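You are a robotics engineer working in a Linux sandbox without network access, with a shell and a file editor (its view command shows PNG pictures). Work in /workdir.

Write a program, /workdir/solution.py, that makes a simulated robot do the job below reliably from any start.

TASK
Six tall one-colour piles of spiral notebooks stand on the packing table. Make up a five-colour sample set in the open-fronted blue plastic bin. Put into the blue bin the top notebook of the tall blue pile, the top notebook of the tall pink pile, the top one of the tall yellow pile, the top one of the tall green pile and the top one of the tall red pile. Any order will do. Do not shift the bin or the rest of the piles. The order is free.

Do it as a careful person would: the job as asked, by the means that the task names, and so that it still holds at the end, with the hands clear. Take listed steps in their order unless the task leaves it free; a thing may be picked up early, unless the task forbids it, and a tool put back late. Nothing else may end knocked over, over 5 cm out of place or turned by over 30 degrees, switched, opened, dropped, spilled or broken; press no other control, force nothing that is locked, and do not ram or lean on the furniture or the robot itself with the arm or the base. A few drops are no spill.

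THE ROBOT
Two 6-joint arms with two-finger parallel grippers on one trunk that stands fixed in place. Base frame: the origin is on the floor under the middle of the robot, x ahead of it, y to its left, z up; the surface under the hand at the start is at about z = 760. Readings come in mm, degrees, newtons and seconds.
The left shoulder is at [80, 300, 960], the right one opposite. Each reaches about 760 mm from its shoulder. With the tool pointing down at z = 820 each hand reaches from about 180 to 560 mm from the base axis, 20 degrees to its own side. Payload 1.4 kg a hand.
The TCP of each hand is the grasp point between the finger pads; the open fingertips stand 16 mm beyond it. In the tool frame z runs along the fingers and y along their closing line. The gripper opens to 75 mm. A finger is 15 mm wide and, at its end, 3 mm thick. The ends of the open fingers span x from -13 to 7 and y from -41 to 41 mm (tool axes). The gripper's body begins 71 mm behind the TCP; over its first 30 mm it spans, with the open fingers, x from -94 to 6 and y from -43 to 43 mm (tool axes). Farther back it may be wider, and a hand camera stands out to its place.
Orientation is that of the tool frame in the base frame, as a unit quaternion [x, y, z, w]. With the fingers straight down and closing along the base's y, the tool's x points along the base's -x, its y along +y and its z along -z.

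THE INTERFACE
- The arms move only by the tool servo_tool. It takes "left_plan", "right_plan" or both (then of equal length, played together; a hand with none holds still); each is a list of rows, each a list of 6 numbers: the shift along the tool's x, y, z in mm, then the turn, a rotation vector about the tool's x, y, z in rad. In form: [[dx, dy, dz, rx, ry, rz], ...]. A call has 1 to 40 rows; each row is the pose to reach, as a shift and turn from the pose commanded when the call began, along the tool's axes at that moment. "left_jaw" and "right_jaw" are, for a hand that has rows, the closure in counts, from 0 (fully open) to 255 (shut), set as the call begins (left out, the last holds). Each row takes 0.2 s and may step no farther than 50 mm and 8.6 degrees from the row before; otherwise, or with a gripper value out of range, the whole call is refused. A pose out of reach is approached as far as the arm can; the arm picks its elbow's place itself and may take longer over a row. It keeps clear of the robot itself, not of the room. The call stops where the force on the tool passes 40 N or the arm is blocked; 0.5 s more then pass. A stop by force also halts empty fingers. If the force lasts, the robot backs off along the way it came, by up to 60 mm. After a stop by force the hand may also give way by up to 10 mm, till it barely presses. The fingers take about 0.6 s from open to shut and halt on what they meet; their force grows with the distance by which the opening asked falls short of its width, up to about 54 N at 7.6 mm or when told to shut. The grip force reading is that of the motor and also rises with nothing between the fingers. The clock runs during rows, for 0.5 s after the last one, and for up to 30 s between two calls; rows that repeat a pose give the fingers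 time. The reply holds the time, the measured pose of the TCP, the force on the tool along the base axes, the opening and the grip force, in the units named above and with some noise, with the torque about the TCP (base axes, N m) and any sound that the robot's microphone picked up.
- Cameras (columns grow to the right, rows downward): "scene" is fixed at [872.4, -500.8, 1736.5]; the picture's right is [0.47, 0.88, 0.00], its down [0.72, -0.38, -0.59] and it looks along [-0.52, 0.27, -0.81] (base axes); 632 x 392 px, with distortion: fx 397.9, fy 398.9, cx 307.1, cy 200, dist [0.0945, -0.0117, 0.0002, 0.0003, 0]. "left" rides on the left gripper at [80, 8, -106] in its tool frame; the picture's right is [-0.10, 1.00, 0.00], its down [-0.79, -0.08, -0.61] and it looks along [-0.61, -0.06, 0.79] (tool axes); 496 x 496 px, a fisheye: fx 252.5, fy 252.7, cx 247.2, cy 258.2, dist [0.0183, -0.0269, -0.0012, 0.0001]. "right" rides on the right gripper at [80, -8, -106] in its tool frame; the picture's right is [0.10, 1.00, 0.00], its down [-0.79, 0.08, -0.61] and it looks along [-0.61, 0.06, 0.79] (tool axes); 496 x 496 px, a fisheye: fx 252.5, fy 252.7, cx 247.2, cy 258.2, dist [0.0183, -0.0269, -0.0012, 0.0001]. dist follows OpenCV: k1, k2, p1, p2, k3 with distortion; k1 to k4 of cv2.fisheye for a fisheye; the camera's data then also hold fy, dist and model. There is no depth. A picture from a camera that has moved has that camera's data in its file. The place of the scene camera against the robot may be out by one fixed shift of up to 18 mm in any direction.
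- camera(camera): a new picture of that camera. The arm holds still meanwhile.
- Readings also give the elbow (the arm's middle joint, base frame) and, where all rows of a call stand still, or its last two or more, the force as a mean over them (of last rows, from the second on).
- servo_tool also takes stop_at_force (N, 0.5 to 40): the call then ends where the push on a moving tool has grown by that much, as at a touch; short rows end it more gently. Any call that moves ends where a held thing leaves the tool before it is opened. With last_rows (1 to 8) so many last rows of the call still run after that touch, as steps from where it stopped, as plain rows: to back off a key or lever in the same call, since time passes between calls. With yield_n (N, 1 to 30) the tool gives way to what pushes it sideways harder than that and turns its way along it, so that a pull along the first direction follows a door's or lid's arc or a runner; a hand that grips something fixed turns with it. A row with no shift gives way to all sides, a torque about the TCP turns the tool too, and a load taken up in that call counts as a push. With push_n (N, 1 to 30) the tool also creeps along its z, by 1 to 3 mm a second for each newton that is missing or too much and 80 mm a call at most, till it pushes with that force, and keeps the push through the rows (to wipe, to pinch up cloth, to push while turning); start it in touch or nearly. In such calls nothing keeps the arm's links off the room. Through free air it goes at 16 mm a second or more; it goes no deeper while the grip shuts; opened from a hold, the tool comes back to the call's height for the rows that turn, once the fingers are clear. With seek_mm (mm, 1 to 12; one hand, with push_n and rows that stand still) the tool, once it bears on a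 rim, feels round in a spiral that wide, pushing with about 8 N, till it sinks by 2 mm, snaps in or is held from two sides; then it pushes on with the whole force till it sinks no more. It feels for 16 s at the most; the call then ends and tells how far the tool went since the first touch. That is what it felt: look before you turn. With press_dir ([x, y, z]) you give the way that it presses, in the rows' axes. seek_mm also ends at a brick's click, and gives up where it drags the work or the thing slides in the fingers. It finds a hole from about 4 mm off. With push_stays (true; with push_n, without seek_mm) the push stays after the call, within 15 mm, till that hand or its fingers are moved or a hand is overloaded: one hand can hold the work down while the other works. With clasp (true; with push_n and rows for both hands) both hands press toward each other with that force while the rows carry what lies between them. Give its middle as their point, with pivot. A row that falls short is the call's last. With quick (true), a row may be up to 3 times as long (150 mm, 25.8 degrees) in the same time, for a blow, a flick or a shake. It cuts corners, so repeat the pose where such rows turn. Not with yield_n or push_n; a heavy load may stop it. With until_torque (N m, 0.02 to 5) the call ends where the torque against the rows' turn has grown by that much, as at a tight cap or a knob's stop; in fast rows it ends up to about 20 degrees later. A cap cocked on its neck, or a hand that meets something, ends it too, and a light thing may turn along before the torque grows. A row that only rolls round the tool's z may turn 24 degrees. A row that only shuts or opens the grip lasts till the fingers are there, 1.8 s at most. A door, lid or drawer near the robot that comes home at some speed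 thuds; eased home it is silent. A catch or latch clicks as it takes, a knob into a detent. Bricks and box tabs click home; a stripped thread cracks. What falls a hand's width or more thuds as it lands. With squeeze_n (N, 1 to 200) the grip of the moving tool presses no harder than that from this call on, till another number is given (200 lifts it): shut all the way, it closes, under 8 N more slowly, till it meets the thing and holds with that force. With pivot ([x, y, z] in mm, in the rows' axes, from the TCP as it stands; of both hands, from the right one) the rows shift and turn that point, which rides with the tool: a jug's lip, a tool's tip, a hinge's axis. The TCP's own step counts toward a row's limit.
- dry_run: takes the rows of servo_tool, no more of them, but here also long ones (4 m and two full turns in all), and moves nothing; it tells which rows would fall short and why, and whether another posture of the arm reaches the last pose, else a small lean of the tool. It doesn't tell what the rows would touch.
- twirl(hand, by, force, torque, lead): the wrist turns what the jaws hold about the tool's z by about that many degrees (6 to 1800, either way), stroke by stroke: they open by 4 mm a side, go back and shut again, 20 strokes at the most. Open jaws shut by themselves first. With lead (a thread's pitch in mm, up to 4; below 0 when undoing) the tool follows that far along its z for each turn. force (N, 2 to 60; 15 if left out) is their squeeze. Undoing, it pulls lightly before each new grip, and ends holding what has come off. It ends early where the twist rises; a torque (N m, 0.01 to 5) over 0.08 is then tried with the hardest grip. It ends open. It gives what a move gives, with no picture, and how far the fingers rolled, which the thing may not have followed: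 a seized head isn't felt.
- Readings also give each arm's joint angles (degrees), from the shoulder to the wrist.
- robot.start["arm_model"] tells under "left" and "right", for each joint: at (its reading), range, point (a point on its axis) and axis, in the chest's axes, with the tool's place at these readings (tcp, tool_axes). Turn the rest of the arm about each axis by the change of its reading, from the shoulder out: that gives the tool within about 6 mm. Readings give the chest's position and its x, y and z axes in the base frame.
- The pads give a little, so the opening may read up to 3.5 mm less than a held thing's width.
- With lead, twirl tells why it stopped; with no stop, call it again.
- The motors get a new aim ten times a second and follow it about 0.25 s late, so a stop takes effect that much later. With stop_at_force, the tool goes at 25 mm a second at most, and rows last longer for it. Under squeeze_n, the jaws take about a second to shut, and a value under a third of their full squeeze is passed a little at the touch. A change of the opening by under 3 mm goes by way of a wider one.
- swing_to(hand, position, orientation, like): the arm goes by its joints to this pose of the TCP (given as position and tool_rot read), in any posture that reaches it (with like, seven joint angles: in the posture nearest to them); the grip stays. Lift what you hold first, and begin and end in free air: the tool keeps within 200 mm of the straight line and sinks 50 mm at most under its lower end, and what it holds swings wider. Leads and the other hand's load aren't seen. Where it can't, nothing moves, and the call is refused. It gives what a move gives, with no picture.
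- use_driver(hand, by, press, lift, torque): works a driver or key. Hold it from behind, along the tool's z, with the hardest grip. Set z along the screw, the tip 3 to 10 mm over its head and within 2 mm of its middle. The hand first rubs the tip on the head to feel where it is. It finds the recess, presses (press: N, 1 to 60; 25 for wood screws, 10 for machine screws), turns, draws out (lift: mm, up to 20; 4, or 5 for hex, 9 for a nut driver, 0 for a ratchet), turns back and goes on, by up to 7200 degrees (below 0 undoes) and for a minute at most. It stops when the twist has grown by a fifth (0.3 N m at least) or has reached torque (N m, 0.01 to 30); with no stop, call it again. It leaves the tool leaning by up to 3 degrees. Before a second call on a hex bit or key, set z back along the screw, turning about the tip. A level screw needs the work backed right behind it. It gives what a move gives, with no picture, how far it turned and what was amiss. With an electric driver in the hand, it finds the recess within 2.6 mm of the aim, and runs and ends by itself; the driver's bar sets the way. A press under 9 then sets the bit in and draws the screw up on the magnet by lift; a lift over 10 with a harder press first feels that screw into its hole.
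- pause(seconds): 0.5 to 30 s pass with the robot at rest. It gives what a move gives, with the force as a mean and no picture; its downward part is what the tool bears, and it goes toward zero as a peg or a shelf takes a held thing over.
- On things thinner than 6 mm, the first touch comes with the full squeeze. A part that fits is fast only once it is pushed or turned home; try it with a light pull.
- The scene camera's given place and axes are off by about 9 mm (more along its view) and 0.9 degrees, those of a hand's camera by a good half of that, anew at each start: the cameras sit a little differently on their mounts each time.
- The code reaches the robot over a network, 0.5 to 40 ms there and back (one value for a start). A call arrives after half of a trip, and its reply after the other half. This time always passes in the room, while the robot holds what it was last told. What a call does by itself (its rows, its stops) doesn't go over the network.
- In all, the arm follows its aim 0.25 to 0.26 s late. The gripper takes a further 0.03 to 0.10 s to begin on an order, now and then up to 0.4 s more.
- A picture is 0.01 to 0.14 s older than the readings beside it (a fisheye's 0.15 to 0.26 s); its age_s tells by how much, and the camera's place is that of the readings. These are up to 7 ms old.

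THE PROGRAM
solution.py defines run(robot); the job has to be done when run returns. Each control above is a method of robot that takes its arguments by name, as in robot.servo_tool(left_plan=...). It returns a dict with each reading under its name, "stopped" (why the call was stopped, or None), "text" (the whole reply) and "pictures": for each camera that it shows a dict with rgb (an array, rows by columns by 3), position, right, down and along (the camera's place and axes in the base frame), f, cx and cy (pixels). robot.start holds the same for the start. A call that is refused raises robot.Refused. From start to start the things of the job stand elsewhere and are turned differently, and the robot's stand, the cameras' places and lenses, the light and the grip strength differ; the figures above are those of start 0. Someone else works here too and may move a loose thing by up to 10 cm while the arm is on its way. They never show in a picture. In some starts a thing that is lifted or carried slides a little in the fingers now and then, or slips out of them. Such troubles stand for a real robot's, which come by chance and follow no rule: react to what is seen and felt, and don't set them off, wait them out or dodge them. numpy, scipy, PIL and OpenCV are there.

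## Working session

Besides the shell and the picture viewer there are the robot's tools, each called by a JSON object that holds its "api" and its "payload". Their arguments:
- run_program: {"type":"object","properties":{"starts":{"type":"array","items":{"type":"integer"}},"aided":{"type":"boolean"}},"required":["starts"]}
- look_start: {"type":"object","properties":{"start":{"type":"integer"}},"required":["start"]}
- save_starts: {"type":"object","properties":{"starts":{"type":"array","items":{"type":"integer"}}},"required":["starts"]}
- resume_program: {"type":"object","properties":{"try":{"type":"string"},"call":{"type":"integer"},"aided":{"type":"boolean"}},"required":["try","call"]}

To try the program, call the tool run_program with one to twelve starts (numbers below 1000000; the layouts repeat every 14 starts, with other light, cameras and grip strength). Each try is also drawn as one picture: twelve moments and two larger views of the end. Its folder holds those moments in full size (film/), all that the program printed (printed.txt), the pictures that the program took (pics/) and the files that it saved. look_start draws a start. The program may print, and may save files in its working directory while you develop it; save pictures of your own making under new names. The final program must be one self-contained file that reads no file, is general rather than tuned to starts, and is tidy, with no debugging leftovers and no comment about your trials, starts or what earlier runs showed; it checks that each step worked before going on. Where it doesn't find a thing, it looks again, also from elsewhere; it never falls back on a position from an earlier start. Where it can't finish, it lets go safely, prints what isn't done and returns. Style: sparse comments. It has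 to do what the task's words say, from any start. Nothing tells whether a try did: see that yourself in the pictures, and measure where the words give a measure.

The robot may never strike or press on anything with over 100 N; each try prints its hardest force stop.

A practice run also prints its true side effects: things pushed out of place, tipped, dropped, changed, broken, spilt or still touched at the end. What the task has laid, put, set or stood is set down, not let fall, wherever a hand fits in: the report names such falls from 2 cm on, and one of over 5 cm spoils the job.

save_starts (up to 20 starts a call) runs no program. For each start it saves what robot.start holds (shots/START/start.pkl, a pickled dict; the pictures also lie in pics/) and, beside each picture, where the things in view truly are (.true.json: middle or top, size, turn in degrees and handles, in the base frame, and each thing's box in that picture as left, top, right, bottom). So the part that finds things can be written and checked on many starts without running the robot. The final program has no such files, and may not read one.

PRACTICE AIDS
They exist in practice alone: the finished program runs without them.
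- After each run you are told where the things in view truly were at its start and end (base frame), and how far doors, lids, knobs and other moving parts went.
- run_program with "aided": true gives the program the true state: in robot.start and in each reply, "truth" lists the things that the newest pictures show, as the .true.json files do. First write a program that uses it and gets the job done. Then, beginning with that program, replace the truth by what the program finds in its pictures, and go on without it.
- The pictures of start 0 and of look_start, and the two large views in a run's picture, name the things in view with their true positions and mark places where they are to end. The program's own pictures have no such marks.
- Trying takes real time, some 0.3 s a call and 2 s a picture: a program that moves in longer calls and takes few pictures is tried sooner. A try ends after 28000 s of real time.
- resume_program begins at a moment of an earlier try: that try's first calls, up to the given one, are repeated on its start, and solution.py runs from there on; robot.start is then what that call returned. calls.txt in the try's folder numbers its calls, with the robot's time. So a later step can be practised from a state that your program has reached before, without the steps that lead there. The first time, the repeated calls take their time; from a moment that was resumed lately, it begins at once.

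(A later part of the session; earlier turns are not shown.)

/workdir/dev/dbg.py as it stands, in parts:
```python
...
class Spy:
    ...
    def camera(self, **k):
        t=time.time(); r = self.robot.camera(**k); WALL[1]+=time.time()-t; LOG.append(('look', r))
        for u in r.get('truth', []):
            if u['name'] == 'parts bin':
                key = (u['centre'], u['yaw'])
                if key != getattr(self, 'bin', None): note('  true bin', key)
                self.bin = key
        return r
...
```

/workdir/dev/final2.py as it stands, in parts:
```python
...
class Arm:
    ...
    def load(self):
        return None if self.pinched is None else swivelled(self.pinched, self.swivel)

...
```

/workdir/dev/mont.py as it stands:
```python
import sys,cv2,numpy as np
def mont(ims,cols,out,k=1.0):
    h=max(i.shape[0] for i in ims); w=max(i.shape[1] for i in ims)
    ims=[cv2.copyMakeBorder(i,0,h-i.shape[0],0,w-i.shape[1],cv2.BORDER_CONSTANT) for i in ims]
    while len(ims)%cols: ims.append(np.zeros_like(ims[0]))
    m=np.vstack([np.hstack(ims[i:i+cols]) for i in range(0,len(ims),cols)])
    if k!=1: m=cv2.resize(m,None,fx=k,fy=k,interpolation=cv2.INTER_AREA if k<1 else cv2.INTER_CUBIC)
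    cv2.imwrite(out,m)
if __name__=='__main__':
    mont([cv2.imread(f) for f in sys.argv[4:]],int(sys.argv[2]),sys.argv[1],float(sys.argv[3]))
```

```bash
cd /workdir/dev; cat util.py | head -40; cat cam.py | sed -n 1,200p
```

```text
import pickle, json, sys
from mont import mont
np.set_printoptions(precision=1,suppress=True,linewidth=200)
def box_edges(size):
    s=np.array(size)/2; E=[]
    for ax in range(3):
        o=[i for i in range(3) if i!=ax]
        for a in (-1,1):
            for b in (-1,1):
                p=np.zeros(3); p[o[0]]=a*s[o[0]]; p[o[1]]=b*s[o[1]]; q=p.copy(); p[ax]=-s[ax]; q[ax]=s[ax]; E.append((p,q))
    return E
def draw(im,view,T,edges,col,k=1):
    for p,q in edges:
        uv=(view.project(apply(T,np.linspace(p,q,12)))+0.5)*k-0.5
        cv2.polylines(im,[np.round(np.clip(uv,-1e4,1e4)*16).astype(np.int32)],False,col,1,cv2.LINE_AA,4)
def big(view,k): return cv2.resize(view.rgb[:,:,::-1],None,fx=k,fy=k,interpolation=cv2.INTER_CUBIC)
def truthT(t): return pose(turn(UP,t['yaw']),t['centre'])
def loadpic(f):
    p=json.load(open(f+'.json')); p['rgb']=cv2.imread(f+'.png')[:,:,::-1].copy(); return p
BOOK_E=[(np.array(a)+[0,3,-4],np.array(b)+[0,3,-4]) for a,b in box_edges([125,76,8])]
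def BIN_E(): return [(w[i-1],w[i]) for w in bin_walls()[:4] for i in range(4)]
def truth(i):
    th=json.load(open(f'../shots/{i}/pics/000_scene.true.json'))['things']
    b=[t for t in th if t['name']=='parts bin'][0]
    nb=[t for t in th if t['name']=='spiral notebook'][:5]
    B={c:pose(turn(UP,t['yaw']-90),np.array(t['centre'])+[0,0,4]) for c,t in zip(['blue','pink','yellow','red','green'],nb)}
    return B,pose(turn(UP,b['yaw']+90),b['centre'][:2]+[760])
LAY=[0,1,2,3,5,6,7,8,9,10,12,13]


def balanced(rgb):
    """The picture with its commonest near-grey brought to a slightly warm white, whatever the camera's cast."""
    spots = cv2.GaussianBlur(rgb, (0, 0), 2)[::4, ::4].reshape(-1, 3)
    chroma = np.log(np.vstack([spots[(spots.min(1) > 30) & (spots.max(1) < 235)], np.ones(3)]))
    chroma -= chroma.mean(1, keepdims=True)
    grey = np.zeros(3)
    for _ in range(5):
        grey = np.average(chroma, 0, np.exp(-np.square((chroma - grey) / 0.12).sum(1)))
    gain = np.exp([0.04, 0, -0.07] - grey)
    return np.clip(rgb * gain / gain.min() + 0.5, 0, 255).astype(np.uint8)


class View:
    """One picture with its lens; `T` takes camera coordinates to the base frame."""

    def __init__(self, pic):
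        self.rgb = balanced(np.ascontiguousarray(pic["rgb"]))
        u, _, vt = np.linalg.svd(np.c_[pic["right"], pic["down"], pic["along"]])
        self.T = pose(u @ vt, pic["position"])
        self.f = np.array([pic["f"], pic.get("fy", pic["f"])])
        self.c = np.array([pic["cx"], pic["cy"]])
        self.dist = np.array(pic.get("dist", np.zeros(5)), float)
        self.fisheye = pic.get("model") == "fisheye"
        self.free, self.burnt_tint = np.ones(self.rgb.shape[:2], np.float32), 0.0
        self.K = np.array([[self.f[0], 0, self.c[0]], [0, self.f[1], self.c[1]], [0, 0, 1]])

    def in_glare(self):
        """The same picture, read so that pale and burnt-out colours count as strong ones."""
        twin = copy(self)
        twin.burnt_tint = 90.0
        return twin

    def pixels(self, p):
        """Pixels of points given in camera coordinates."""
        x, y, z = p[..., 0], p[..., 1], p[..., 2]
        k = self.dist
        if self.fisheye:
            r = np.maximum(np.hypot(x, y), 1e-9)
            t = np.arctan2(r, z)
            t2 = np.minimum(t * t, 2.0)
            s = t * (1 + t2 * (k[0] + t2 * (k[1] + t2 * (k[2] + t2 * k[3])))) / r
            return np.stack([x * s, y * s], -1) * self.f + self.c
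        x, y = x / np.maximum(z, 1e-3), y / np.maximum(z, 1e-3)
        r2 = np.minimum(x * x + y * y, 2.0)
        s = 1 + r2 * (k[0] + r2 * (k[1] + r2 * k[4]))
        return np.stack([x * s + 2 * k[2] * x * y + k[3] * (r2 + 2 * x * x),
                         y * s + k[2] * (r2 + 2 * y * y) + 2 * k[3] * x * y], -1) * self.f + self.c

    def project(self, pts):
        return self.pixels(apply(inv(self.T), pts))

    def rays(self, uv):
        """Unit rays through pixels, in camera coordinates."""
        uv = np.asarray(uv, float).reshape(-1, 2)
        if self.fisheye:
            d = (uv - self.c) / self.f
            r = np.maximum(np.linalg.norm(d, axis=1), 1e-9)
            t = np.linspace(0, 1.4, 300)
            k = self.dist
            t = np.interp(r, t * (1 + k[0] * t ** 2 + k[1] * t ** 4 + k[2] * t ** 6 + k[3] * t ** 8), t)
            return np.c_[d * (np.sin(t) / r)[:, None], np.cos(t)]
        d = np.c_[cv2.undistortPoints(uv[:, None], self.K, self.dist)[:, 0], np.ones(len(uv))]
        return d / np.linalg.norm(d, axis=1)[:, None]

    def on_level(self, uv, z):
        d = self.rays(uv) @ self.T[:3, :3].T
        return self.T[:3, 3] + d * ((z - self.T[2, 3]) / np.minimum(d[:, 2], -1e-3))[:, None]
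```

```bash
cd /workdir/dev; cat > t100.py <<'E'
import glob,re,numpy as np
rows=[]
for f in sorted(glob.glob('../runs/*/notes.txt')):
    if int(f.split('/')[2][:3])<13: continue
    away=None; line=''
    for l in open(f):
        m=re.match(r'\s+true (away|down) .*\[([^\[\]]*)\]\s*$',l)
        if m:
            v=np.array(m.group(2).split(),float)
            if m.group(1)=='away': away=v
            elif away is not None:
                rows.append((f.split('/')[2],away,v)); away=None
print(len(rows))
A=np.array([r[1] for r in rows]);D=np.array([r[2] for r in rows])
d=D-A
print('away z pct',np.percentile(A[:,2],[1,10,50,90,99]))
print('dz pct',np.percentile(d[:,2],[1,5,25,50,75,95,99]),'dx',np.percentile(d[:,0],[1,5,25,50,75,95,99]))
for r,x in zip(rows,d):
    if abs(x[0])>14 or x[2]>8 or x[2]<-9: print(r[0],r[1],r[2])
E
python3 t100.py
```

```text
225
away z pct [-169.404   51.92    69.8     80.6     90.152]
dz pct [-20.084 -14.     -9.1    -2.9     2.3   174.22  234.18 ] dx [-444.884 -299.58    -7.3     -0.8      3.9     13.1     22.332]
013_start101 [-9.8  5.2 64.3] [-10.7 -28.4  89. ]
013_start101 [-14.9   4.8  67.3] [ -9.8 -46.3 106.4]
013_start105 [-25.8  -2.1  76. ] [-32.3   2.5  65.6]
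013_start105 [-17.6  -1.2  78.6] [-28.3   2.5  67.8]
013_start105 [-25.3  -2.7  79.1] [-31.7   3.5  67.7]
013_start105 [-22.8  -4.2  77.5] [-25.5   3.8  67.3]
013_start105 [-25.9  -3.3  79.9] [-25.    4.   69.3]
013_start106 [-24.1  -4.3  46.5] [-12.4 -11.5  57.3]
013_start106 [-23.1  -5.3  47.6] [ -9.9 -11.7  56.6]
013_start107 [-35.6  -5.8  78.2] [-29.6  -7.5  68.7]
013_start107 [306.6 310.  -97.1] [-19.   -1.4  68.8]
013_start108 [-0.8 -3.4 72. ] [-10.1   4.5  58.5]
013_start108 [23.7 -8.4 68.6] [11.4  2.6 55. ]
013_start110 [ 441.7  327.4 -116.4] [-18.9   1.   62. ]
013_start112 [-2.5 -2.2 85.7] [-30.5  -6.   66.3]
013_start112 [-10.3   2.1  80.6] [-34.8  -3.6  64.3]
013_start112 [-27.6   3.1  80.6] [-21.2  -4.   67.8]
013_start112 [-26.6   4.2  80.1] [-21.8  -5.1  67.1]
013_start112 [ 1.1  5.8 84.5] [ 3.7 -3.7 73.5]
013_start113 [-39.   -1.4  53.9] [-19.5  -4.6  59.3]
013_start113 [-37.8  -1.9  61.9] [-20.5  -4.5  62.6]
013_start113 [-40.7  -2.8  73. ] [-23.3  -6.4  67.4]
013_start113 [ 423.5  341.5 -165.3] [-20.7  -1.8  60.9]
018_start115 [-26.8  -5.7  76.1] [-59.1  25.1  91.2]
018_start119 [-14.1  -3.9  81.5] [-26.8  -2.9  65.6]
018_start119 [-18.8  -4.   79.6] [-30.3  -1.   66.4]
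018_start119 [-19.5  -8.1  76.6] [-23.4  -1.7  66.5]
018_start119 [-25.3  -6.5  75.8] [-24.8  -0.4  65.1]
018_start120 [-41.9  -2.6  54. ] [-26.  -11.7  65.9]
018_start120 [-27.9   2.   73.4] [-24.7  -1.5  63.8]
018_start121 [ 311.4  306.8 -108.9] [-11.1  -9.1  68.3]
018_start124 [ 448.6  328.2 -109.2] [-12.6  -3.2  67.1]
018_start126 [-4.9  4.7 78.2] [-33.   -8.7  67. ]
018_start126 [-31.   -2.5  81.1] [-27.2  -7.3  68.4]
018_start126 [-27.1   0.1  80.3] [-27.5  -7.9  64.7]
018_start126 [-25.8   0.9  76.4] [-25.1  -7.   62.4]
018_start126 [-0.   0.3 84. ] [-2.9 -6.7 68.2]
018_start127 [ 415.6  350.7 -159.8] [-28.3   2.2  60.9]
019_start119 [-17.4  -1.7  82.1] [-29.    1.9  68.4]
019_start119 [-18.5  -0.9  77.5] [-27.    2.8  65.2]
019_start119 [-19.5  -4.6  79.3] [-26.1   2.2  67.4]
019_start119 [-21.7  -4.2  76.2] [-23.8   1.6  65.8]
019_start119 [-25.7  -2.8  74.8] [-25.7   3.   62.8]
019_start133 [-4.   3.5 90.3] [-13.2   9.6  70. ]
019_start133 [-1.5  2.1 81.6] [-10.   10.9  65.2]
019_start133 [-5.9  3.6 78.6] [-10.   10.7  65. ]
019_start133 [-7.3  2.5 80.9] [-12.6  11.7  70.7]
019_start133 [-32.9  -6.1  87.1] [-25.1 -14.   68.8]
019_start140 [ 3.2 -0.7 80.6] [-19.7  -6.4  70. ]
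019_start140 [-11.1   0.2  80.5] [-31.3  -4.5  69.3]
019_start140 [-24.5   6.   84.3] [-20.8  -6.3  69.7]
019_start140 [-27.2   5.7  78.2] [-22.4  -4.9  66.8]
019_start140 [-1.7  6.5 84.3] [ 0.6 -4.8 70.3]
019_start141 [-35.9   0.3  75.4] [-25.1  -2.   64.5]
019_start141 [ 423.2  346.6 -163.1] [-21.9  -1.5  63. ]
019_start142 [-13.9  -1.4  70.4] [ 6.  -5.3 70.5]
019_start142 [-29.1  -1.6  67.9] [-6.  -5.5 68.1]
019_start142 [24.   0.3 57.8] [19.6  3.  66.7]
019_start142 [25.   1.  60.1] [38.3 33.5 95. ]
019_start142 [-35.8 306.1 -74.8] [ 42.3  41.2 102.1]
021_start147 [-15.   -4.   73.9] [-23.1  -2.9  61.6]
021_start147 [-10.1  -1.4  72.7] [-19.7  -2.2  62.6]
021_start147 [-10.7  -6.4  76.7] [-19.5  -0.7  66.9]
021_start148 [-23.7   2.9  78.9] [-16.8  -4.5  68.9]
021_start148 [-41.    4.8  72.3] [-28.2  -5.4  62.9]
021_start155 [ 413.2  348.3 -146.8] [-26.6  -1.8  68.3]
021_start155 [ 184.5  312.8 -170.7] [-23.4  -1.4  66. ]
023_start147 [-21.4  -0.   74.6] [-30.1   3.5  64.8]
023_start147 [-20.9  -2.1  78.9] [-28.7   3.6  68. ]
023_start147 [-26.2  -2.3  73.3] [-27.7   5.   63.8]
023_start147 [-27.   -1.5  75.2] [-28.    4.6  65.6]
023_start155 [ 415.8  343.5 -153.2] [-22.   -3.9  70.7]
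024_start1 [-17.8  -6.   56. ] [-14.4   5.5  66. ]
024_start1 [-24.4  -5.1  69.6] [-27.6   4.4  59.8]
024_start6 [-9.2 -1.5 73.5] [-423.1 -456.6 -358.8]
024_start6 [-18.1  -7.7  78. ] [-412.  -468.8 -352. ]
024_start7 [-37.7   2.7  81.2] [-36.7   9.9  71.3]
024_start7 [-6.3  4.5 92. ] [-7.7  7.9 78.3]
024_start7 [-0.6  3.3 90.2] [-7.9  9.  77.1]
025_start1 [ 7.6  1.3 57.3] [ 8.5  7.  68.2]
025_start1 [-16.5  -6.8  59.4] [-18.9   6.8  67.9]
025_start1 [ 341.9  350.  -284.7] [ 1.9  6.1 69.4]
025_start1 [-126.3 -346.  -174.4] [-17.3   7.2  67.1]
025_start7 [-6.3  4.5 90. ] [-8.   7.4 76.4]
025_start7 [-31.6   2.2  76.2] [-37.6   8.2  67.1]
025_start7 [31.6 -2.5 71.4] [30.6 -7.3 58.8]
```

```bash
cd /workdir/runs; ls 027_start159/pics/*.png | xargs -n1 basename | tr '\n' ' '; python3 - <<'E'
from PIL import Image
import glob
def crop(f): return Image.open(f).crop((150,130,400,400)).resize((500,540),Image.BICUBIC)
a=['026_start159/pics/%s_left.png'%n for n in ('022','048','082','112')]
fs=sorted(glob.glob('027_start159/pics/*_left.png'))
print(fs[:14])
E
```

```text
000_left.png 000_right.png 000_scene.png 007_scene.png 010_left.png 013_left.png 015_left.png 018_left.png 020_left.png 027_left.png 029_left.png 033_left.png 038_left.png 044_left.png 046_left.png 049_left.png 053_left.png 057_left.png 063_left.png 066_left.png 069_left.png 075_left.png 082_left.png 084_left.png 087_left.png 089_left.png 091_left.png 097_left.png 100_left.png 102_left.png 107_left.png 113_left.png 115_left.png 117_left.png 120_left.png 122_left.png 128_left.png 130_left.png 133_left.png 138_left.png 144_left.png 146_left.png 148_left.png 150_left.png 153_left.png 158_left.png 161_left.png 163_left.png 167_left.png 173_left.png ['027_start159/pics/000_left.png', '027_start159/pics/010_left.png',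 '027_start159/pics/013_left.png', '027_start159/pics/015_left.png', '027_start159/pics/018_left.png', '027_start159/pics/020_left.png', '027_start159/pics/027_left.png', '027_start159/pics/029_left.png', '027_start159/pics/033_left.png', '027_start159/pics/038_left.png', '027_start159/pics/044_left.png', '027_start159/pics/046_left.png', '027_start159/pics/049_left.png', '027_start159/pics/053_left.png']
```

```bash
cd /workdir/runs; python3 - <<'E'
from PIL import Image
def crop(f): return Image.open(f).crop((130,130,380,400)).resize((450,486),Image.BICUBIC)
a=['026_start159/pics/%s_left.png'%n for n in ('022','048','082','112')]
b=['027_start159/pics/%s_left.png'%n for n in ('020','053','027','057')]
m=Image.new('RGB',(1800,972))
for i,f in enumerate(a+b): m.paste(crop(f),((i%4)*450,(i//4)*486))
m.save('/workdir/tmp/m159.png')
E
```

```text
(no output)
```

View /workdir/tmp/m159.png

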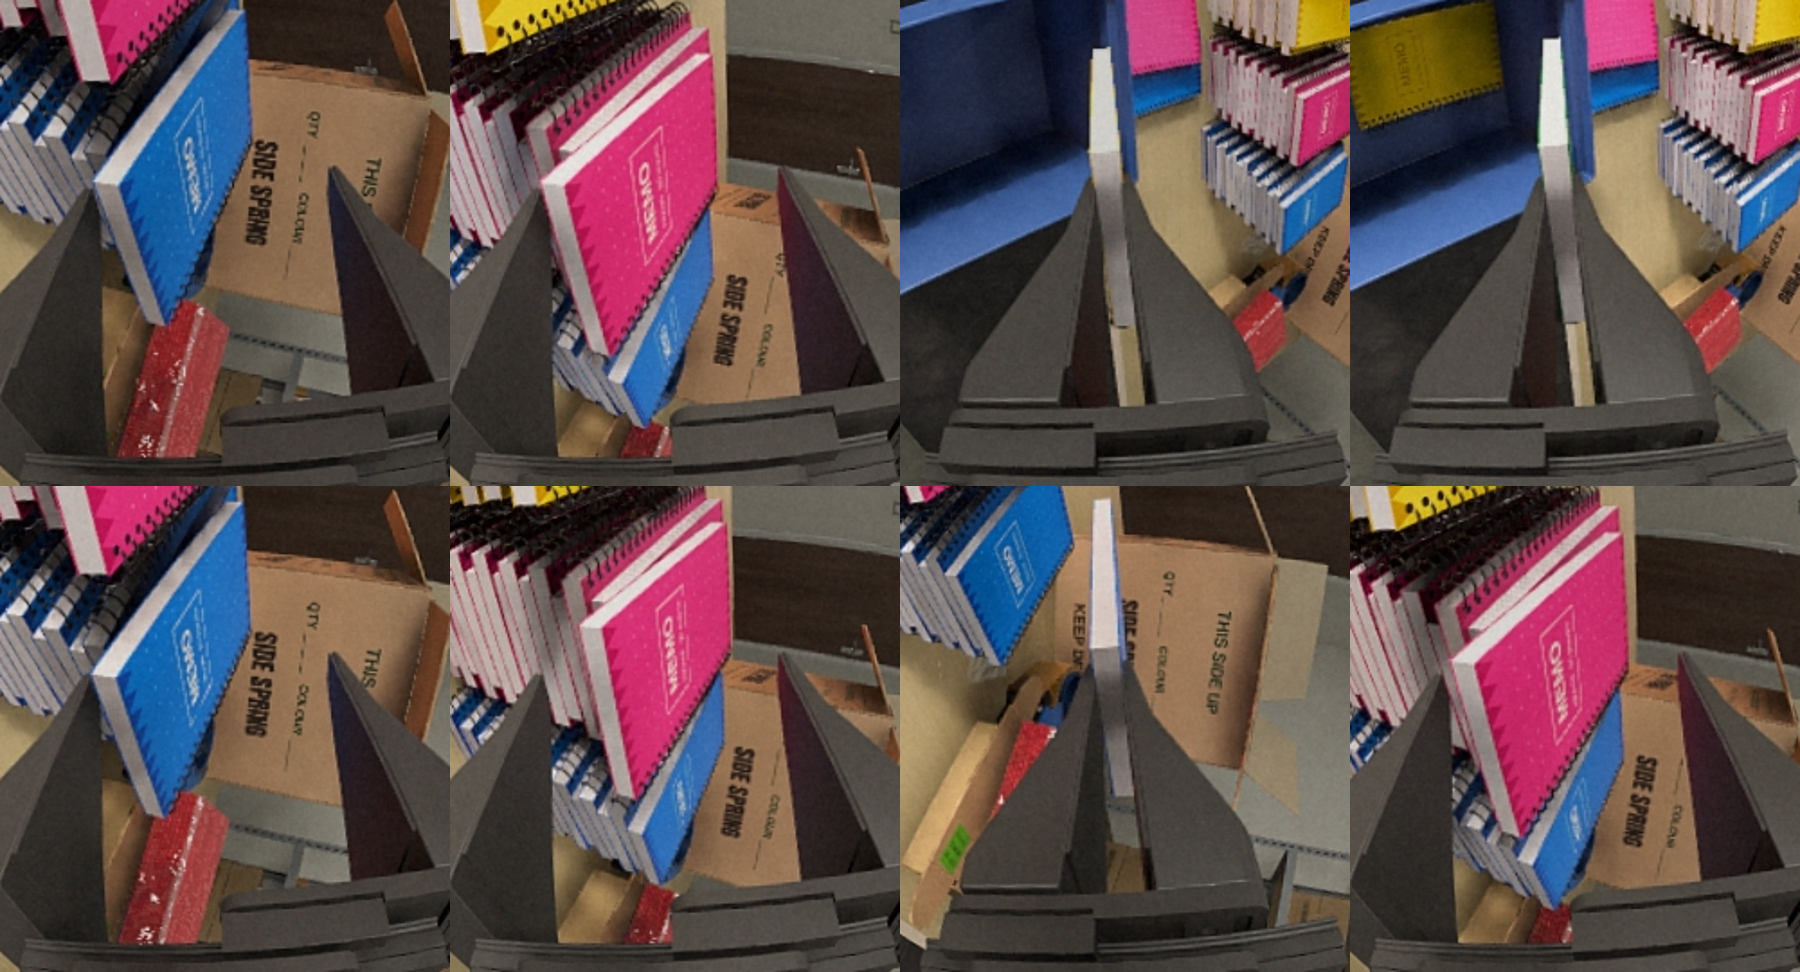

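```bash
cd /workdir; cat > solution.py <<'E'
def run(robot):
    s = robot.start
    print({k: v for k, v in s.items() if k in ('t', 'stopped', 'left_finger_gap', 'left_grip_force', 'left_position', 'left_ft_force')})
    r = robot.camera(camera='left')
    for u in r.get('truth', []):
        if u['name'] == 'spiral notebook': print(u['centre'], u['tilt'])
E
```

```text
(no output)
```

{"api": "resume_program", "payload": {"try": "026_start159", "call": 22, "aided": true}}

```text
start 159: the program ran to its end; ended at 47 s after 1 calls; force stops 0; side effects: blue notebook was dropped, not set down; spiral notebook was let fall 21 cm into its place; picture: runs/028_start159/film.png
truly, at the start (base frame, mm): spiral notebook middle [765.0, -25.0, 906.0], turned 90.0 degrees; parts bin middle [434.0, 160.0, 822.0], turned -89.0 degrees; spiral notebook middle [770.0, 78.0, 906.0], turned 90.0 degrees; spiral notebook middle [765.0, 192.0, 896.0], turned 90.0 degrees; spiral notebook middle [769.0, 422.0, 924.0], turned 90.0 degrees; spiral notebook middle [764.0, 312.0, 916.0], turned 90.0 degrees; far ear of the mailer box flap middle [622.0, -249.0, 826.0], turned to 0.0 degrees (shut 95.0, open 0.0); mailer box flap middle [731.0, -245.0, 826.0], turned to 0.1 degrees (shut 100.0, open 0.0); exercise book middle [738.0, -357.0, 832.0], turned -70.0 degrees; wrapped exercise book pack middle [746.0, -332.0, 854.0], turned -68.0 degrees; notebook cover middle [764.0, 317.0, 919.0], turned to -0.0 degrees (shut 0.0, open 185.0); mailer box lid middle [746.0, -401.0, 826.0], turned to -0.0 degrees (shut 0.0, open 170.0); mailer box middle [746.0, -398.0, 792.0], turned 95.0 degrees; notebook cover middle [765.0, 196.0, 900.0], turned to -0.0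 degrees (shut 0.0, open 185.0); notebook cover middle [782.0, 323.0, 900.0], turned to -0.0 degrees (shut 0.0, open 185.0); spiral notebook middle [782.0, 328.0, 896.0], turned -90.0 degrees
truly, at the end (base frame, mm): spiral notebook middle [662.0, 114.0, 765.0], turned 91.0 degrees; parts bin middle [434.0, 160.0, 822.0], turned -89.0 degrees; spiral notebook middle [770.0, 78.0, 906.0], turned 90.0 degrees; spiral notebook middle [765.0, 192.0, 896.0], turned 90.0 degrees; spiral notebook middle [769.0, 422.0, 924.0], turned 90.0 degrees; spiral notebook middle [764.0, 312.0, 916.0], turned 90.0 degrees; notebook cover middle [765.0, 196.0, 900.0], turned to -0.0 degrees (shut 0.0, open 185.0); notebook cover middle [770.0, 83.0, 910.0], turned to -0.0 degrees (shut 0.0, open 185.0); notebook cover middle [784.0, 199.0, 891.0], turned to -0.0 degrees (shut 0.0, open 185.0); spiral notebook middle [784.0, 204.0, 888.0], turned -89.0 degrees; notebook cover middle [787.0, 192.0, 882.0], turned to -0.0 degrees (shut 0.0, open 185.0); notebook cover middle [794.0, 86.0, 900.0], turned to -0.0 degrees (shut 0.0, open 185.0); spiral notebook middle [790.0, 97.0, 887.0], turned -85.0 degrees; notebook cover middle [791.0, 92.0, 891.0], turned to -0.0 degrees (shut 0.0, open 185.0); spiral notebook middle [787.0, 188.0, 878.0], turned 92.0 degrees; spiral notebook middle [794.0, 81.0, 896.0], turned 95.0 degrees
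truly, parts that move: far ear of the mailer box flap turns from 95 (shut) to 0 (open) degrees: 0 at the start, 0 to 0 on the way, 0 at the end; mailer box flap turns from 100 (shut) to 0 (open) degrees: 0.1 at the start, 0.1 to 0.1 on the way, 0.1 at the end; notebook cover turns from 0 (shut) to 185 (open) degrees: -0 at the start, -0 to -0 on the way, -0 at the end; mailer box lid turns from 0 (shut) to 170 (open) degrees: -0 at the start, -0 to -0 on the way, -0 at the end; notebook cover turns from 0 (shut) to 185 (open) degrees: -0 at the start, -0 to -0 on the way, -0 at the end; notebook cover turns from 0 (shut) to 185 (open) degrees: -0 at the start, -0 to -0 on the way, -0 at the end; notebook cover turns from 0 (shut) to 185 (open) degrees: -0 at the start, -0 to -0 on the way, -0 at the end; notebook cover turns from 0 (shut) to 185 (open) degrees: -0 at the start, -0 to -0 on the way, -0 at the end
{'stopped': 'stopped in row 12 (left hand): the held thing left the tool; the commanded pose is now the measured one', 't': 47.4, 'left_position': [512.8, 147.7, 1042.2], 'left_ft_force': [0.1, 0.6, -0.7], 'left_finger_gap': 0.0, 'left_grip_force': 45.8}
[662.0, 114.0, 765.0] 179
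[770.0, 78.0, 906.0] 1
[765.0, 192.0, 896.0] 2
[769.0, 422.0, 924.0] 1
[764.0, 312.0, 916.0] 4
[784.0, 204.0, 888.0] 2
[790.0, 97.0, 887.0] 2
[787.0, 188.0, 878.0] 2
```

{"api": "resume_program", "payload": {"try": "026_start159", "call": 21, "aided": true}}

```text
start 159: the program ran to its end; ended at 44 s after 1 calls; force stops 0; side effects: blue notebook is still touched; blue notebook cover is still touched; picture: runs/029_start159/film.png
truly, at the start (base frame, mm): spiral notebook middle [765.0, -25.0, 906.0], turned 90.0 degrees; parts bin middle [434.0, 160.0, 822.0], turned -89.0 degrees; spiral notebook middle [770.0, 78.0, 906.0], turned 90.0 degrees; spiral notebook middle [765.0, 192.0, 896.0], turned 90.0 degrees; spiral notebook middle [769.0, 422.0, 924.0], turned 90.0 degrees; spiral notebook middle [764.0, 312.0, 916.0], turned 90.0 degrees; far ear of the mailer box flap middle [622.0, -249.0, 826.0], turned to 0.0 degrees (shut 95.0, open 0.0); mailer box flap middle [731.0, -245.0, 826.0], turned to 0.1 degrees (shut 100.0, open 0.0); exercise book middle [738.0, -357.0, 832.0], turned -70.0 degrees; wrapped exercise book pack middle [746.0, -332.0, 854.0], turned -68.0 degrees; notebook cover middle [764.0, 317.0, 919.0], turned to -0.0 degrees (shut 0.0, open 185.0); mailer box lid middle [746.0, -401.0, 826.0], turned to -0.0 degrees (shut 0.0, open 170.0); mailer box middle [746.0, -398.0, 792.0], turned 95.0 degrees; notebook cover middle [765.0, 196.0, 900.0], turned to -0.0 degrees (shut 0.0, open 185.0); notebook cover middle [782.0, 323.0, 900.0], turned to -0.0 degrees (shut 0.0, open 185.0); spiral notebook middle [782.0, 328.0, 896.0], turned -90.0 degrees
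truly, at the end (base frame, mm): spiral notebook middle [719.0, -28.0, 987.0], turned 89.0 degrees; parts bin middle [434.0, 160.0, 822.0], turned -89.0 degrees; spiral notebook middle [770.0, 78.0, 906.0], turned 90.0 degrees; spiral notebook middle [765.0, 192.0, 896.0], turned 90.0 degrees; spiral notebook middle [769.0, 422.0, 924.0], turned 90.0 degrees; spiral notebook middle [764.0, 312.0, 916.0], turned 90.0 degrees; notebook cover middle [720.0, -23.0, 990.0], turned to -0.0 degrees (shut 0.0, open 185.0); notebook cover middle [770.0, 83.0, 910.0], turned to -0.0 degrees (shut 0.0, open 185.0); notebook cover middle [791.0, -27.0, 900.0], turned to -0.0 degrees (shut 0.0, open 185.0); notebook cover middle [791.0, -18.0, 891.0], turned to -0.0 degrees (shut 0.0, open 185.0); spiral notebook middle [792.0, -32.0, 896.0], turned 100.0 degrees; spiral notebook middle [790.0, -13.0, 887.0], turned -78.0 degrees; stiff spiral notebook middle [793.0, -28.0, 878.0], turned 100.0 degrees; stiff spiral notebook middle [791.0, -11.0, 870.0], turned -79.0 degrees; spiral notebook middle [794.0, 81.0, 896.0], turned 95.0 degrees; notebook cover middle [794.0, 86.0, 900.0], turned to -0.0 degrees (shut 0.0, open 185.0)
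truly, parts that move: far ear of the mailer box flap turns from 95 (shut) to 0 (open) degrees: 0 at the start, 0 to 0 on the way, 0 at the end; mailer box flap turns from 100 (shut) to 0 (open) degrees: 0.1 at the start, 0.1 to 0.1 on the way, 0.1 at the end; notebook cover turns from 0 (shut) to 185 (open) degrees: -0 at the start, -0 to -0 on the way, -0 at the end; mailer box lid turns from 0 (shut) to 170 (open) degrees: -0 at the start, -0 to -0 on the way, -0 at the end; notebook cover turns from 0 (shut) to 185 (open) degrees: -0 at the start, -0 to -0 on the way, -0 at the end; notebook cover turns from 0 (shut) to 185 (open) degrees: -0 at the start, -0 to -0 on the way, -0 at the end; notebook cover turns from 0 (shut) to 185 (open) degrees: -0 at the start, -0 to -0 on the way, -0 at the end; notebook cover turns from 0 (shut) to 185 (open) degrees: -0 at the start, -0 to -0 on the way, -0 at the end
{'stopped': None, 't': 44.3, 'left_position': [649.0, -4.8, 1018.8], 'left_ft_force': [6.4, -4.1, -1.2], 'left_finger_gap': 7.6, 'left_grip_force': 59.9}
[719.0, -28.0, 987.0] 20
[770.0, 78.0, 906.0] 1
[765.0, 192.0, 896.0] 2
[769.0, 422.0, 924.0] 1
[764.0, 312.0, 916.0] 4
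[792.0, -32.0, 896.0] 2
[790.0, -13.0, 887.0] 2
[794.0, 81.0, 896.0] 2
```

```bash
cd /workdir/runs; ls 029_start159/pics 028_start159/film; python3 - <<'E'
from PIL import Image
import glob
def crop(f): return Image.open(f).crop((130,80,380,400)).resize((625,800),Image.BICUBIC)
a=[sorted(glob.glob('029_start159/pics/*_left.png'))[-1],'027_start159/pics/027_left.png']
print(a)
m=Image.new('RGB',(1250,800))
for i,f in enumerate(a): m.paste(crop(f),(i*625,0))
m.save('/workdir/tmp/m159.png')
E
```

```text
028_start159/film:
00_0s.png
01_6s.png
02_6s.png
03_11s.png
04_22s.png
05_28s.png
06_28s.png
07_34s.png
08_39s.png
09_44s.png
10_44s.png
11_47s.png

029_start159/pics:
030_left.json
030_left.png
['029_start159/pics/030_left.png', '027_start159/pics/027_left.png']
```

View /workdir/tmp/m159.png

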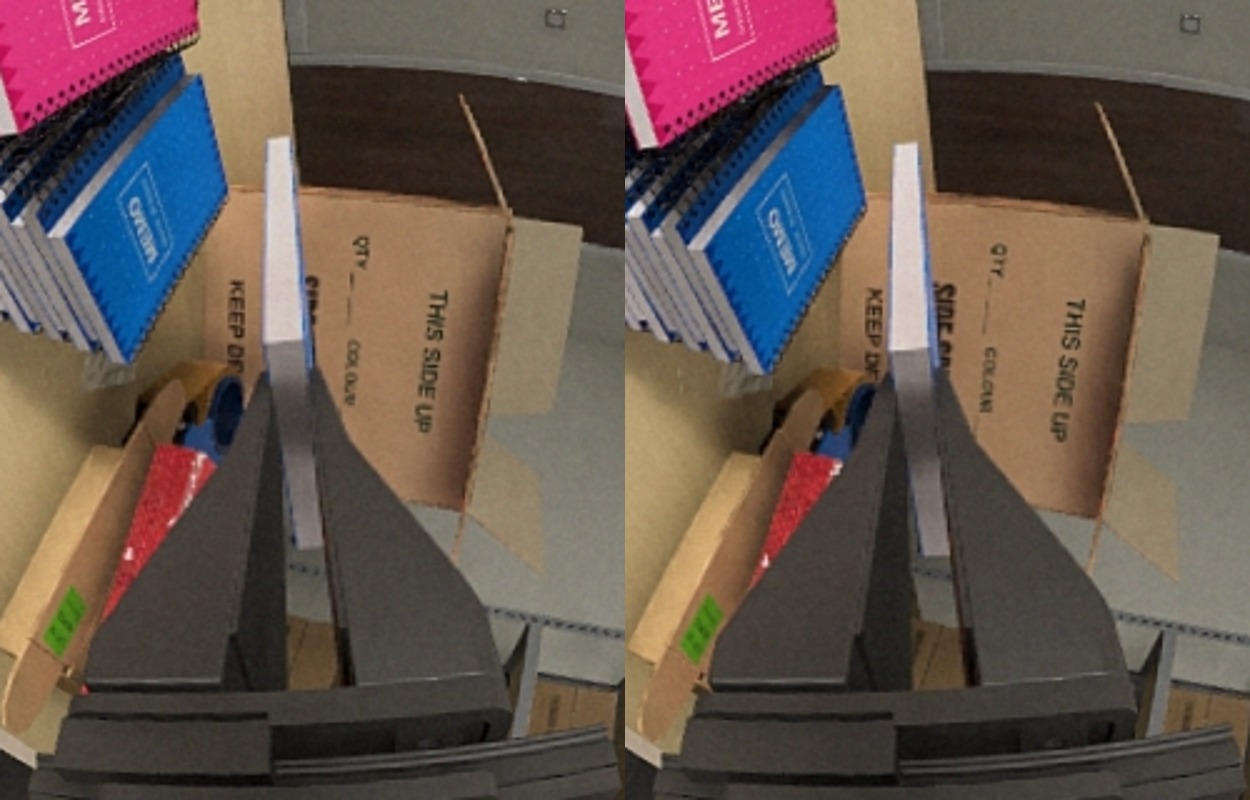

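```bash
cd /workdir; cp dev/final2.py solution.py; python3 - <<'E'
import json
th=json.load(open('shots/15/pics/000_scene.true.json'))
print(th.keys())
for t in th['things'][:3]: print(t)
E
ls runs/026_start159/film runs/026_start160/film runs/026_start157/film | tr '\n' ' '; python3 -c "
from PIL import Image
import glob
for s in (157,159,160): print(Image.open(sorted(glob.glob('/workdir/runs/026_start%d/film/*'%s))[-1]).size, Image.open('/workdir/runs/026_start%d/film.png'%s).size)"
```

```text
dict_keys(['time_s', 'things'])
{'name': 'spiral notebook', 'centre': [715.0, -175.0, 906.0], 'size': [82.0, 125.0, 12.0], 'yaw': 90.0, 'tilt': 1, 'foot_top_z': [899.0, 913.0], 'box': [196, 296, 247, 366]}
{'name': 'parts bin', 'centre': [321.0, -118.0, 822.0], 'size': [150.0, 235.0, 125.0], 'yaw': 180.0, 'tilt': 0, 'foot_top_z': [760.0, 885.0], 'handles': [[322.0, -4.0, 825.0]], 'box': [188, 173, 283, 253]}
{'name': 'spiral notebook', 'centre': [720.0, -72.0, 906.0], 'size': [82.0, 125.0, 12.0], 'yaw': 90.0, 'tilt': 1, 'foot_top_z': [899.0, 913.0], 'box': [250, 293, 305, 353]}
runs/026_start157/film: 00_0s.png 01_10s.png 02_28s.png 03_47s.png 04_66s.png 05_86s.png 06_96s.png 07_116s.png 08_142s.png 09_168s.png 10_214s.png 11_245s.png  runs/026_start159/film: 00_0s.png 01_11s.png 02_34s.png 03_51s.png 04_69s.png 05_90s.png 06_116s.png 07_138s.png 08_162s.png 09_193s.png 10_233s.png 11_265s.png  runs/026_start160/film: 00_0s.png 01_11s.png 02_37s.png 03_51s.png 04_73s.png 05_92s.png 06_120s.png 07_143s.png 08_169s.png 09_189s.png 10_223s.png 11_256s.png (640, 400) (1280, 1000)
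(640, 400) (1280, 1000)
(640, 400) (1280, 1000)
```

View /workdir/runs/026_start159/film.png

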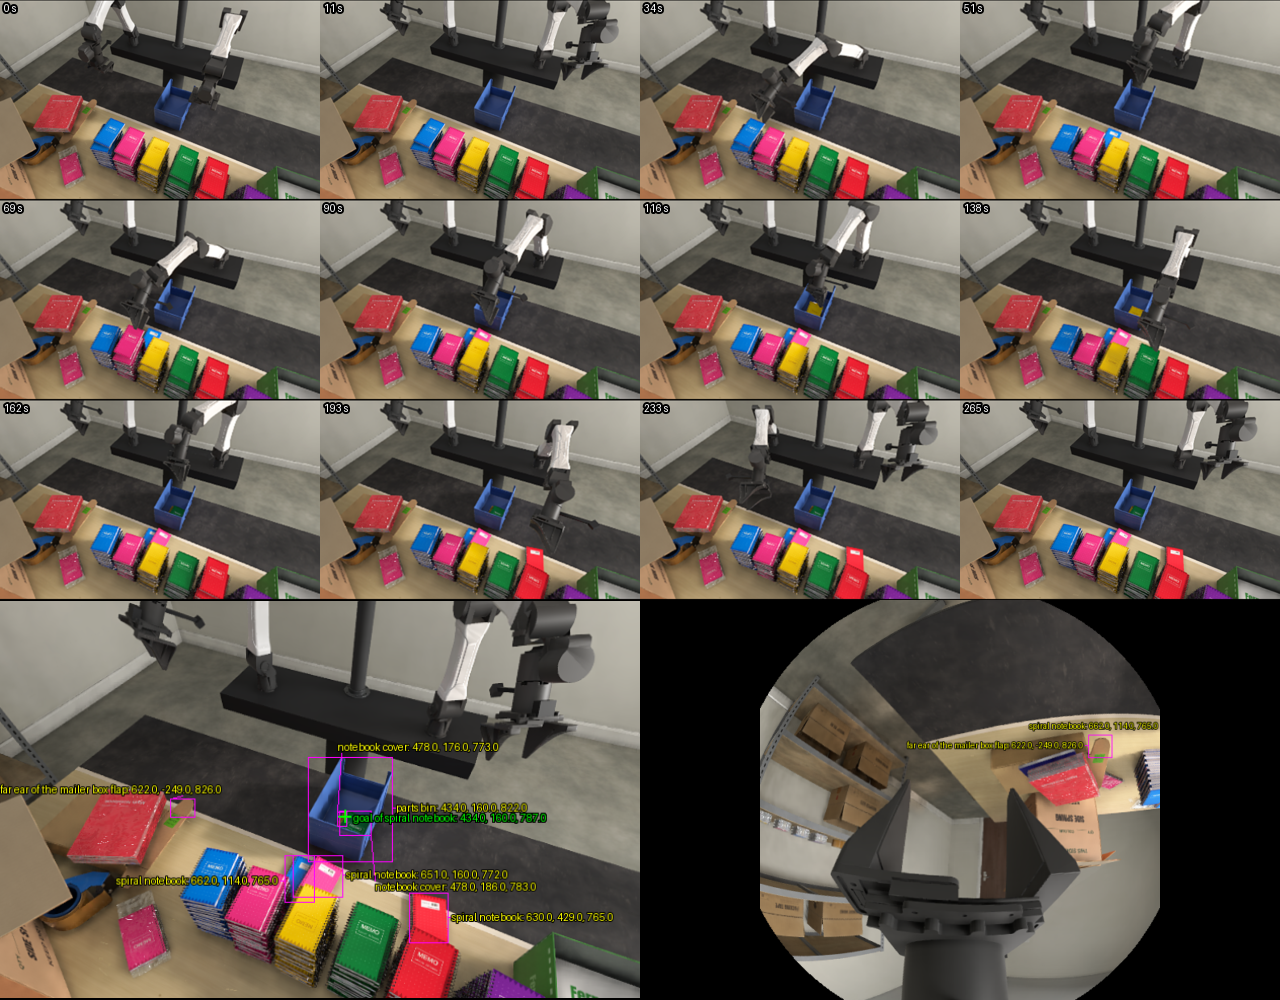

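```bash
cd /workdir/runs; python3 - <<'E'
from PIL import Image
m=Image.new('RGB',(1800,1200))
m.paste(Image.open('026_start159/pics/035_left.png').resize((600,600),Image.BICUBIC),(0,0))
m.paste(Image.open('026_start159/pics/061_left.png').resize((600,600),Image.BICUBIC),(600,0))
m.paste(Image.open('026_start159/pics/010_left.png').resize((600,600),Image.BICUBIC),(1200,0))
m.paste(Image.open('026_start157/film/11_245s.png').crop((160,120,520,360)).resize((900,600),Image.BICUBIC),(0,600))
m.paste(Image.open('026_start160/film/11_256s.png').crop((160,120,520,360)).resize((900,600),Image.BICUBIC),(900,600))
m.save('/workdir/tmp/m159.png')
E
```

```text
(no output)
```

View /workdir/tmp/m159.png

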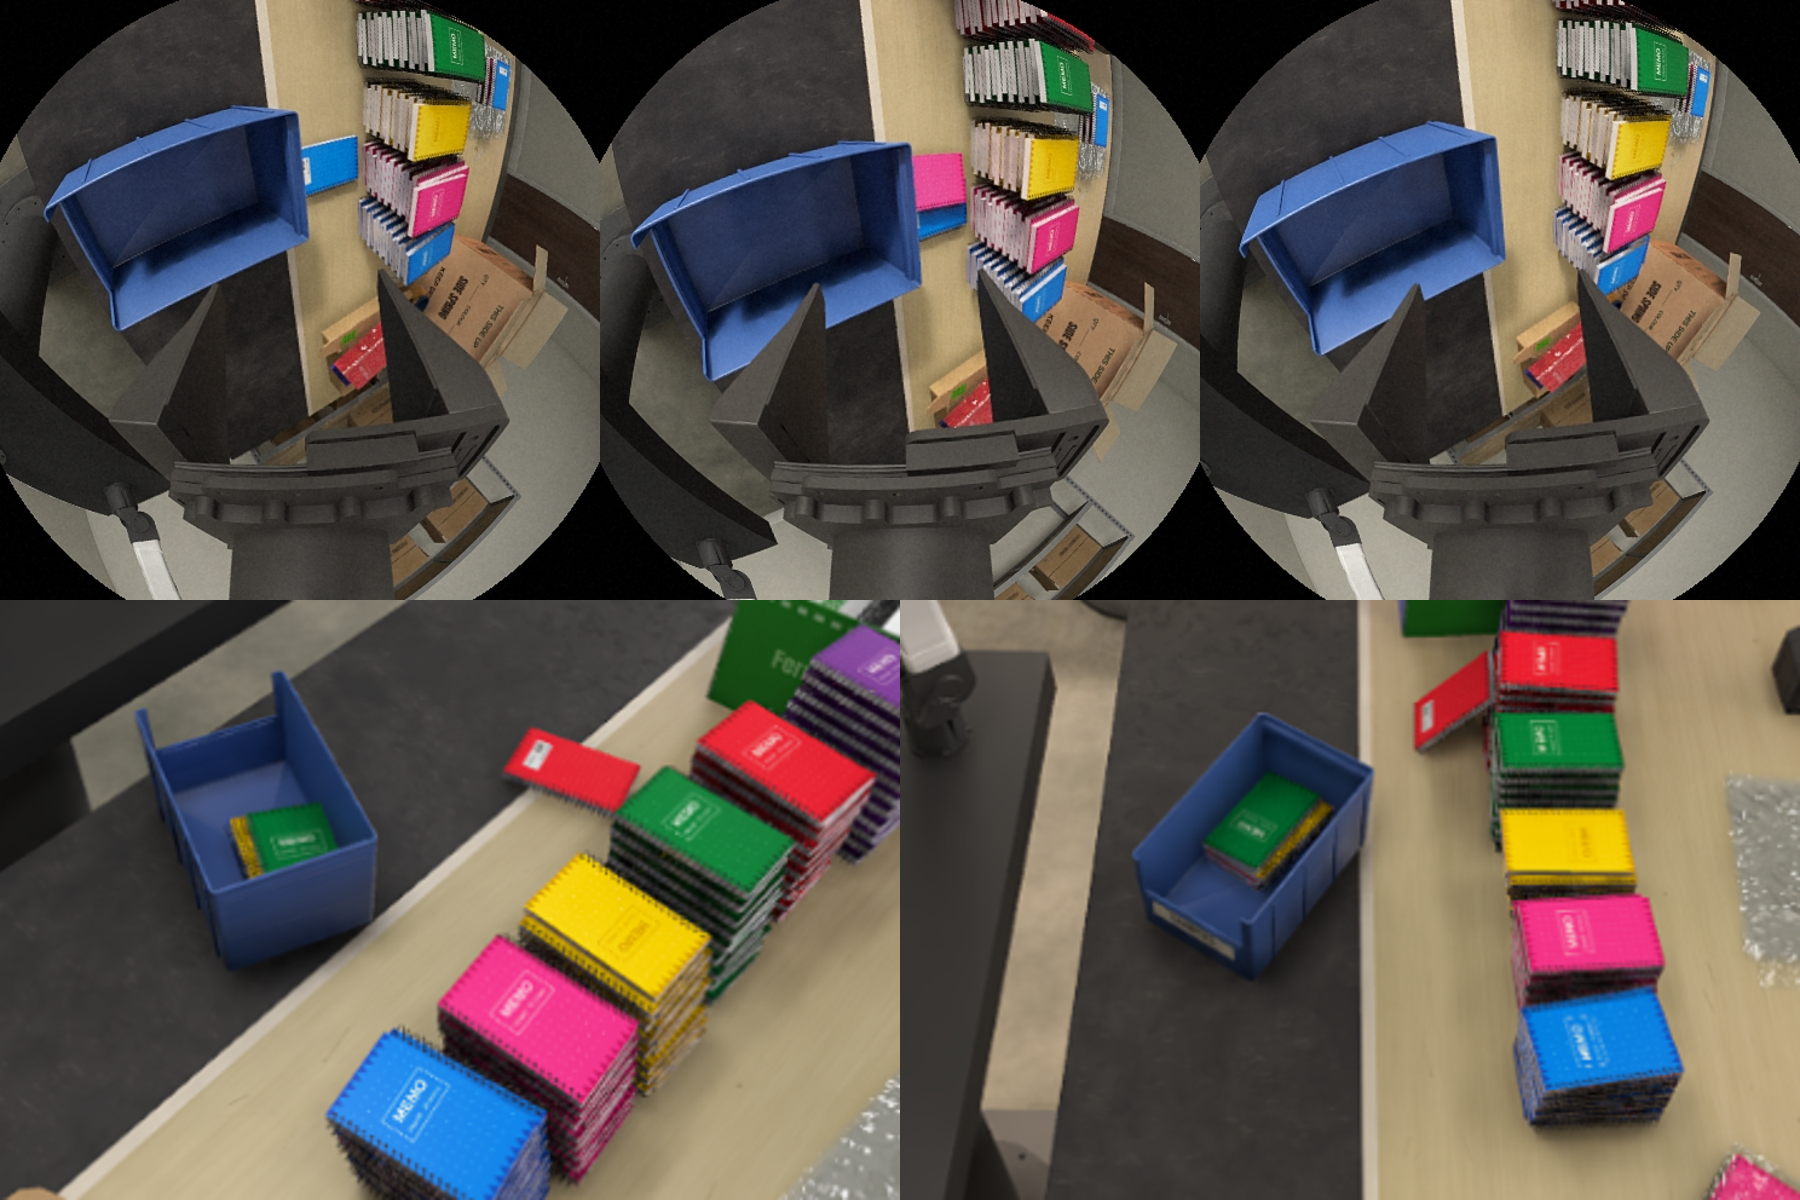

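```bash
cd /workdir/dev; cat kin.py
```

```text
"""Pinches the top notebook of five piles by its overhanging end and lays each one into the blue bin."""
from collections import namedtuple
from contextlib import contextmanager
from copy import copy
from itertools import cycle, islice, product

import cv2
import numpy as np
from scipy.optimize import least_squares
from scipy.spatial.transform import Rotation as Rot

AHEAD, LEFT, UP = np.eye(3)


def unit(v):
    return np.asarray(v, float) / np.linalg.norm(v, axis=-1, keepdims=True)


def turn(axis, deg):
    return cv2.Rodrigues(unit(axis) * np.radians(deg))[0]


def cross(a, b):
    return np.array([a[1] * b[2] - a[2] * b[1], a[2] * b[0] - a[0] * b[2], a[0] * b[1] - a[1] * b[0]])


def pose(R, p):
    T = np.eye(4)
    T[:3, :3], T[:3, 3] = R, p
    return T


def shift(x=0.0, y=0.0, z=0.0):
    return pose(np.eye(3), [x, y, z])


def spin(axis, deg, about=(0.0, 0.0, 0.0)):
    R = turn(axis, deg)
    return pose(R, about - R @ about)


def inv(T):
    return pose(T[:3, :3].T, -T[:3, :3].T @ T[:3, 3])


def apply(T, pts):
    return np.asarray(pts, float) @ T[:3, :3].T + T[:3, 3]


def six(T):
    return np.r_[T[:3, 3], Rot.from_matrix(T[:3, :3]).as_rotvec()]


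def from_six(v):
    return pose(cv2.Rodrigues(np.array(v[3:], float))[0], v[:3])


def gap(A, B):
    d = six(inv(A) @ B)
    return np.linalg.norm(d[:3]), np.degrees(np.linalg.norm(d[3:]))


def between(A, B, share):
    return A @ from_six(six(inv(A) @ B) * share)


def heading_of(T):
    return np.degrees(np.arctan2(T[1, 0], T[0, 0]))


def levelled(T):
    return pose(turn(UP, heading_of(T)), T[:3, 3])


class Kinematics:
    """Joints as read, in degrees: yaw, upper arm, elbow, wrist pitch, wrist side, roll; `bias` makes them true."""
    UPPER, FORE, LINK, CRANK = 264.0, 252.2, 74.0, 13.8
    WRIST = np.array([-44.0, 0.0, -166.3])
    LOW = np.array([-140.0, -88, 20, -88, -88, -118])
    HIGH = np.array([140.0, 118, 175, 88, 88, 118])

    def __init__(self, side):
        self.foot = np.array([60.0, 300.0 if side == "left" else -300.0, 960.0])
        self.bias = np.zeros(6)

    def frames(self, q):
        q = q + self.bias
        yaw = turn(UP, q[0])
        out, normal = yaw[:, 0], yaw[:, 1]

        def along(deg):
            return out * np.sin(np.radians(deg)) + UP * np.cos(np.radians(deg))

        shoulder = self.foot + 20 * out
        elbow = shoulder + self.UPPER * along(q[1])
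        pitch = elbow + self.FORE * along(q[1] + q[2] - self.CRANK)
        link = along(q[1] + q[2] + q[3])
        wrist = pitch + self.LINK * link
        across = cross(normal, link)
        R = turn(across, q[4]) @ np.array([across, normal, link]).T @ turn(UP, q[5])
        return shoulder, elbow, pitch, wrist, across, pose(R, wrist - R @ self.WRIST)

    def forward(self, q):
        return self.frames(q)[-1]

    def inverse(self, T):
        R = T[:3, :3]
        w = apply(T, self.WRIST) - self.foot
        yaw = np.arctan2(w[1], w[0])
        out = np.array([np.cos(yaw), np.sin(yaw), 0.0])
        normal = cross(UP, out)
        total = np.arctan2(R[:, 2] @ out, R[2, 2]) % (2 * np.pi)
        link = out * np.sin(total) + UP * np.cos(total)
        side = -np.degrees(np.arcsin(np.clip(R[:, 2] @ normal, -1, 1)))
        across = cross(normal, link)
        roll = np.degrees(np.arctan2(-across @ R[:, 1], across @ R[:, 0]))
        d = w - 20 * out - self.LINK * link
        r = np.linalg.norm(d)
        c = np.clip((r * r - self.UPPER ** 2 - self.FORE ** 2) / (2 * self.UPPER * self.FORE), -1, 1)
        bend = np.arccos(c)
        upper = np.arctan2(d @ out, d[2]) - np.arctan2(self.FORE * np.sin(bend), self.UPPER + self.FORE * c)
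        upper, elbow = np.degrees(upper), np.degrees(bend) + self.CRANK
        return np.array([np.degrees(yaw), upper, elbow, np.degrees(total) - upper - elbow, side, roll]) - self.bias

    def margin(self, T):
        """Degrees left to the nearest joint limit or to the stretched elbow."""
        q = self.inverse(T)
        return min((q - self.LOW).min(), (self.HIGH - q).min(), q[2] + min(0, self.bias[2]) - self.CRANK - 15)


def reading(reply, side):
    return pose(Rot.from_quat(reply[side + "_tool_rot"]).as_matrix(), reply[side + "_position"])
```

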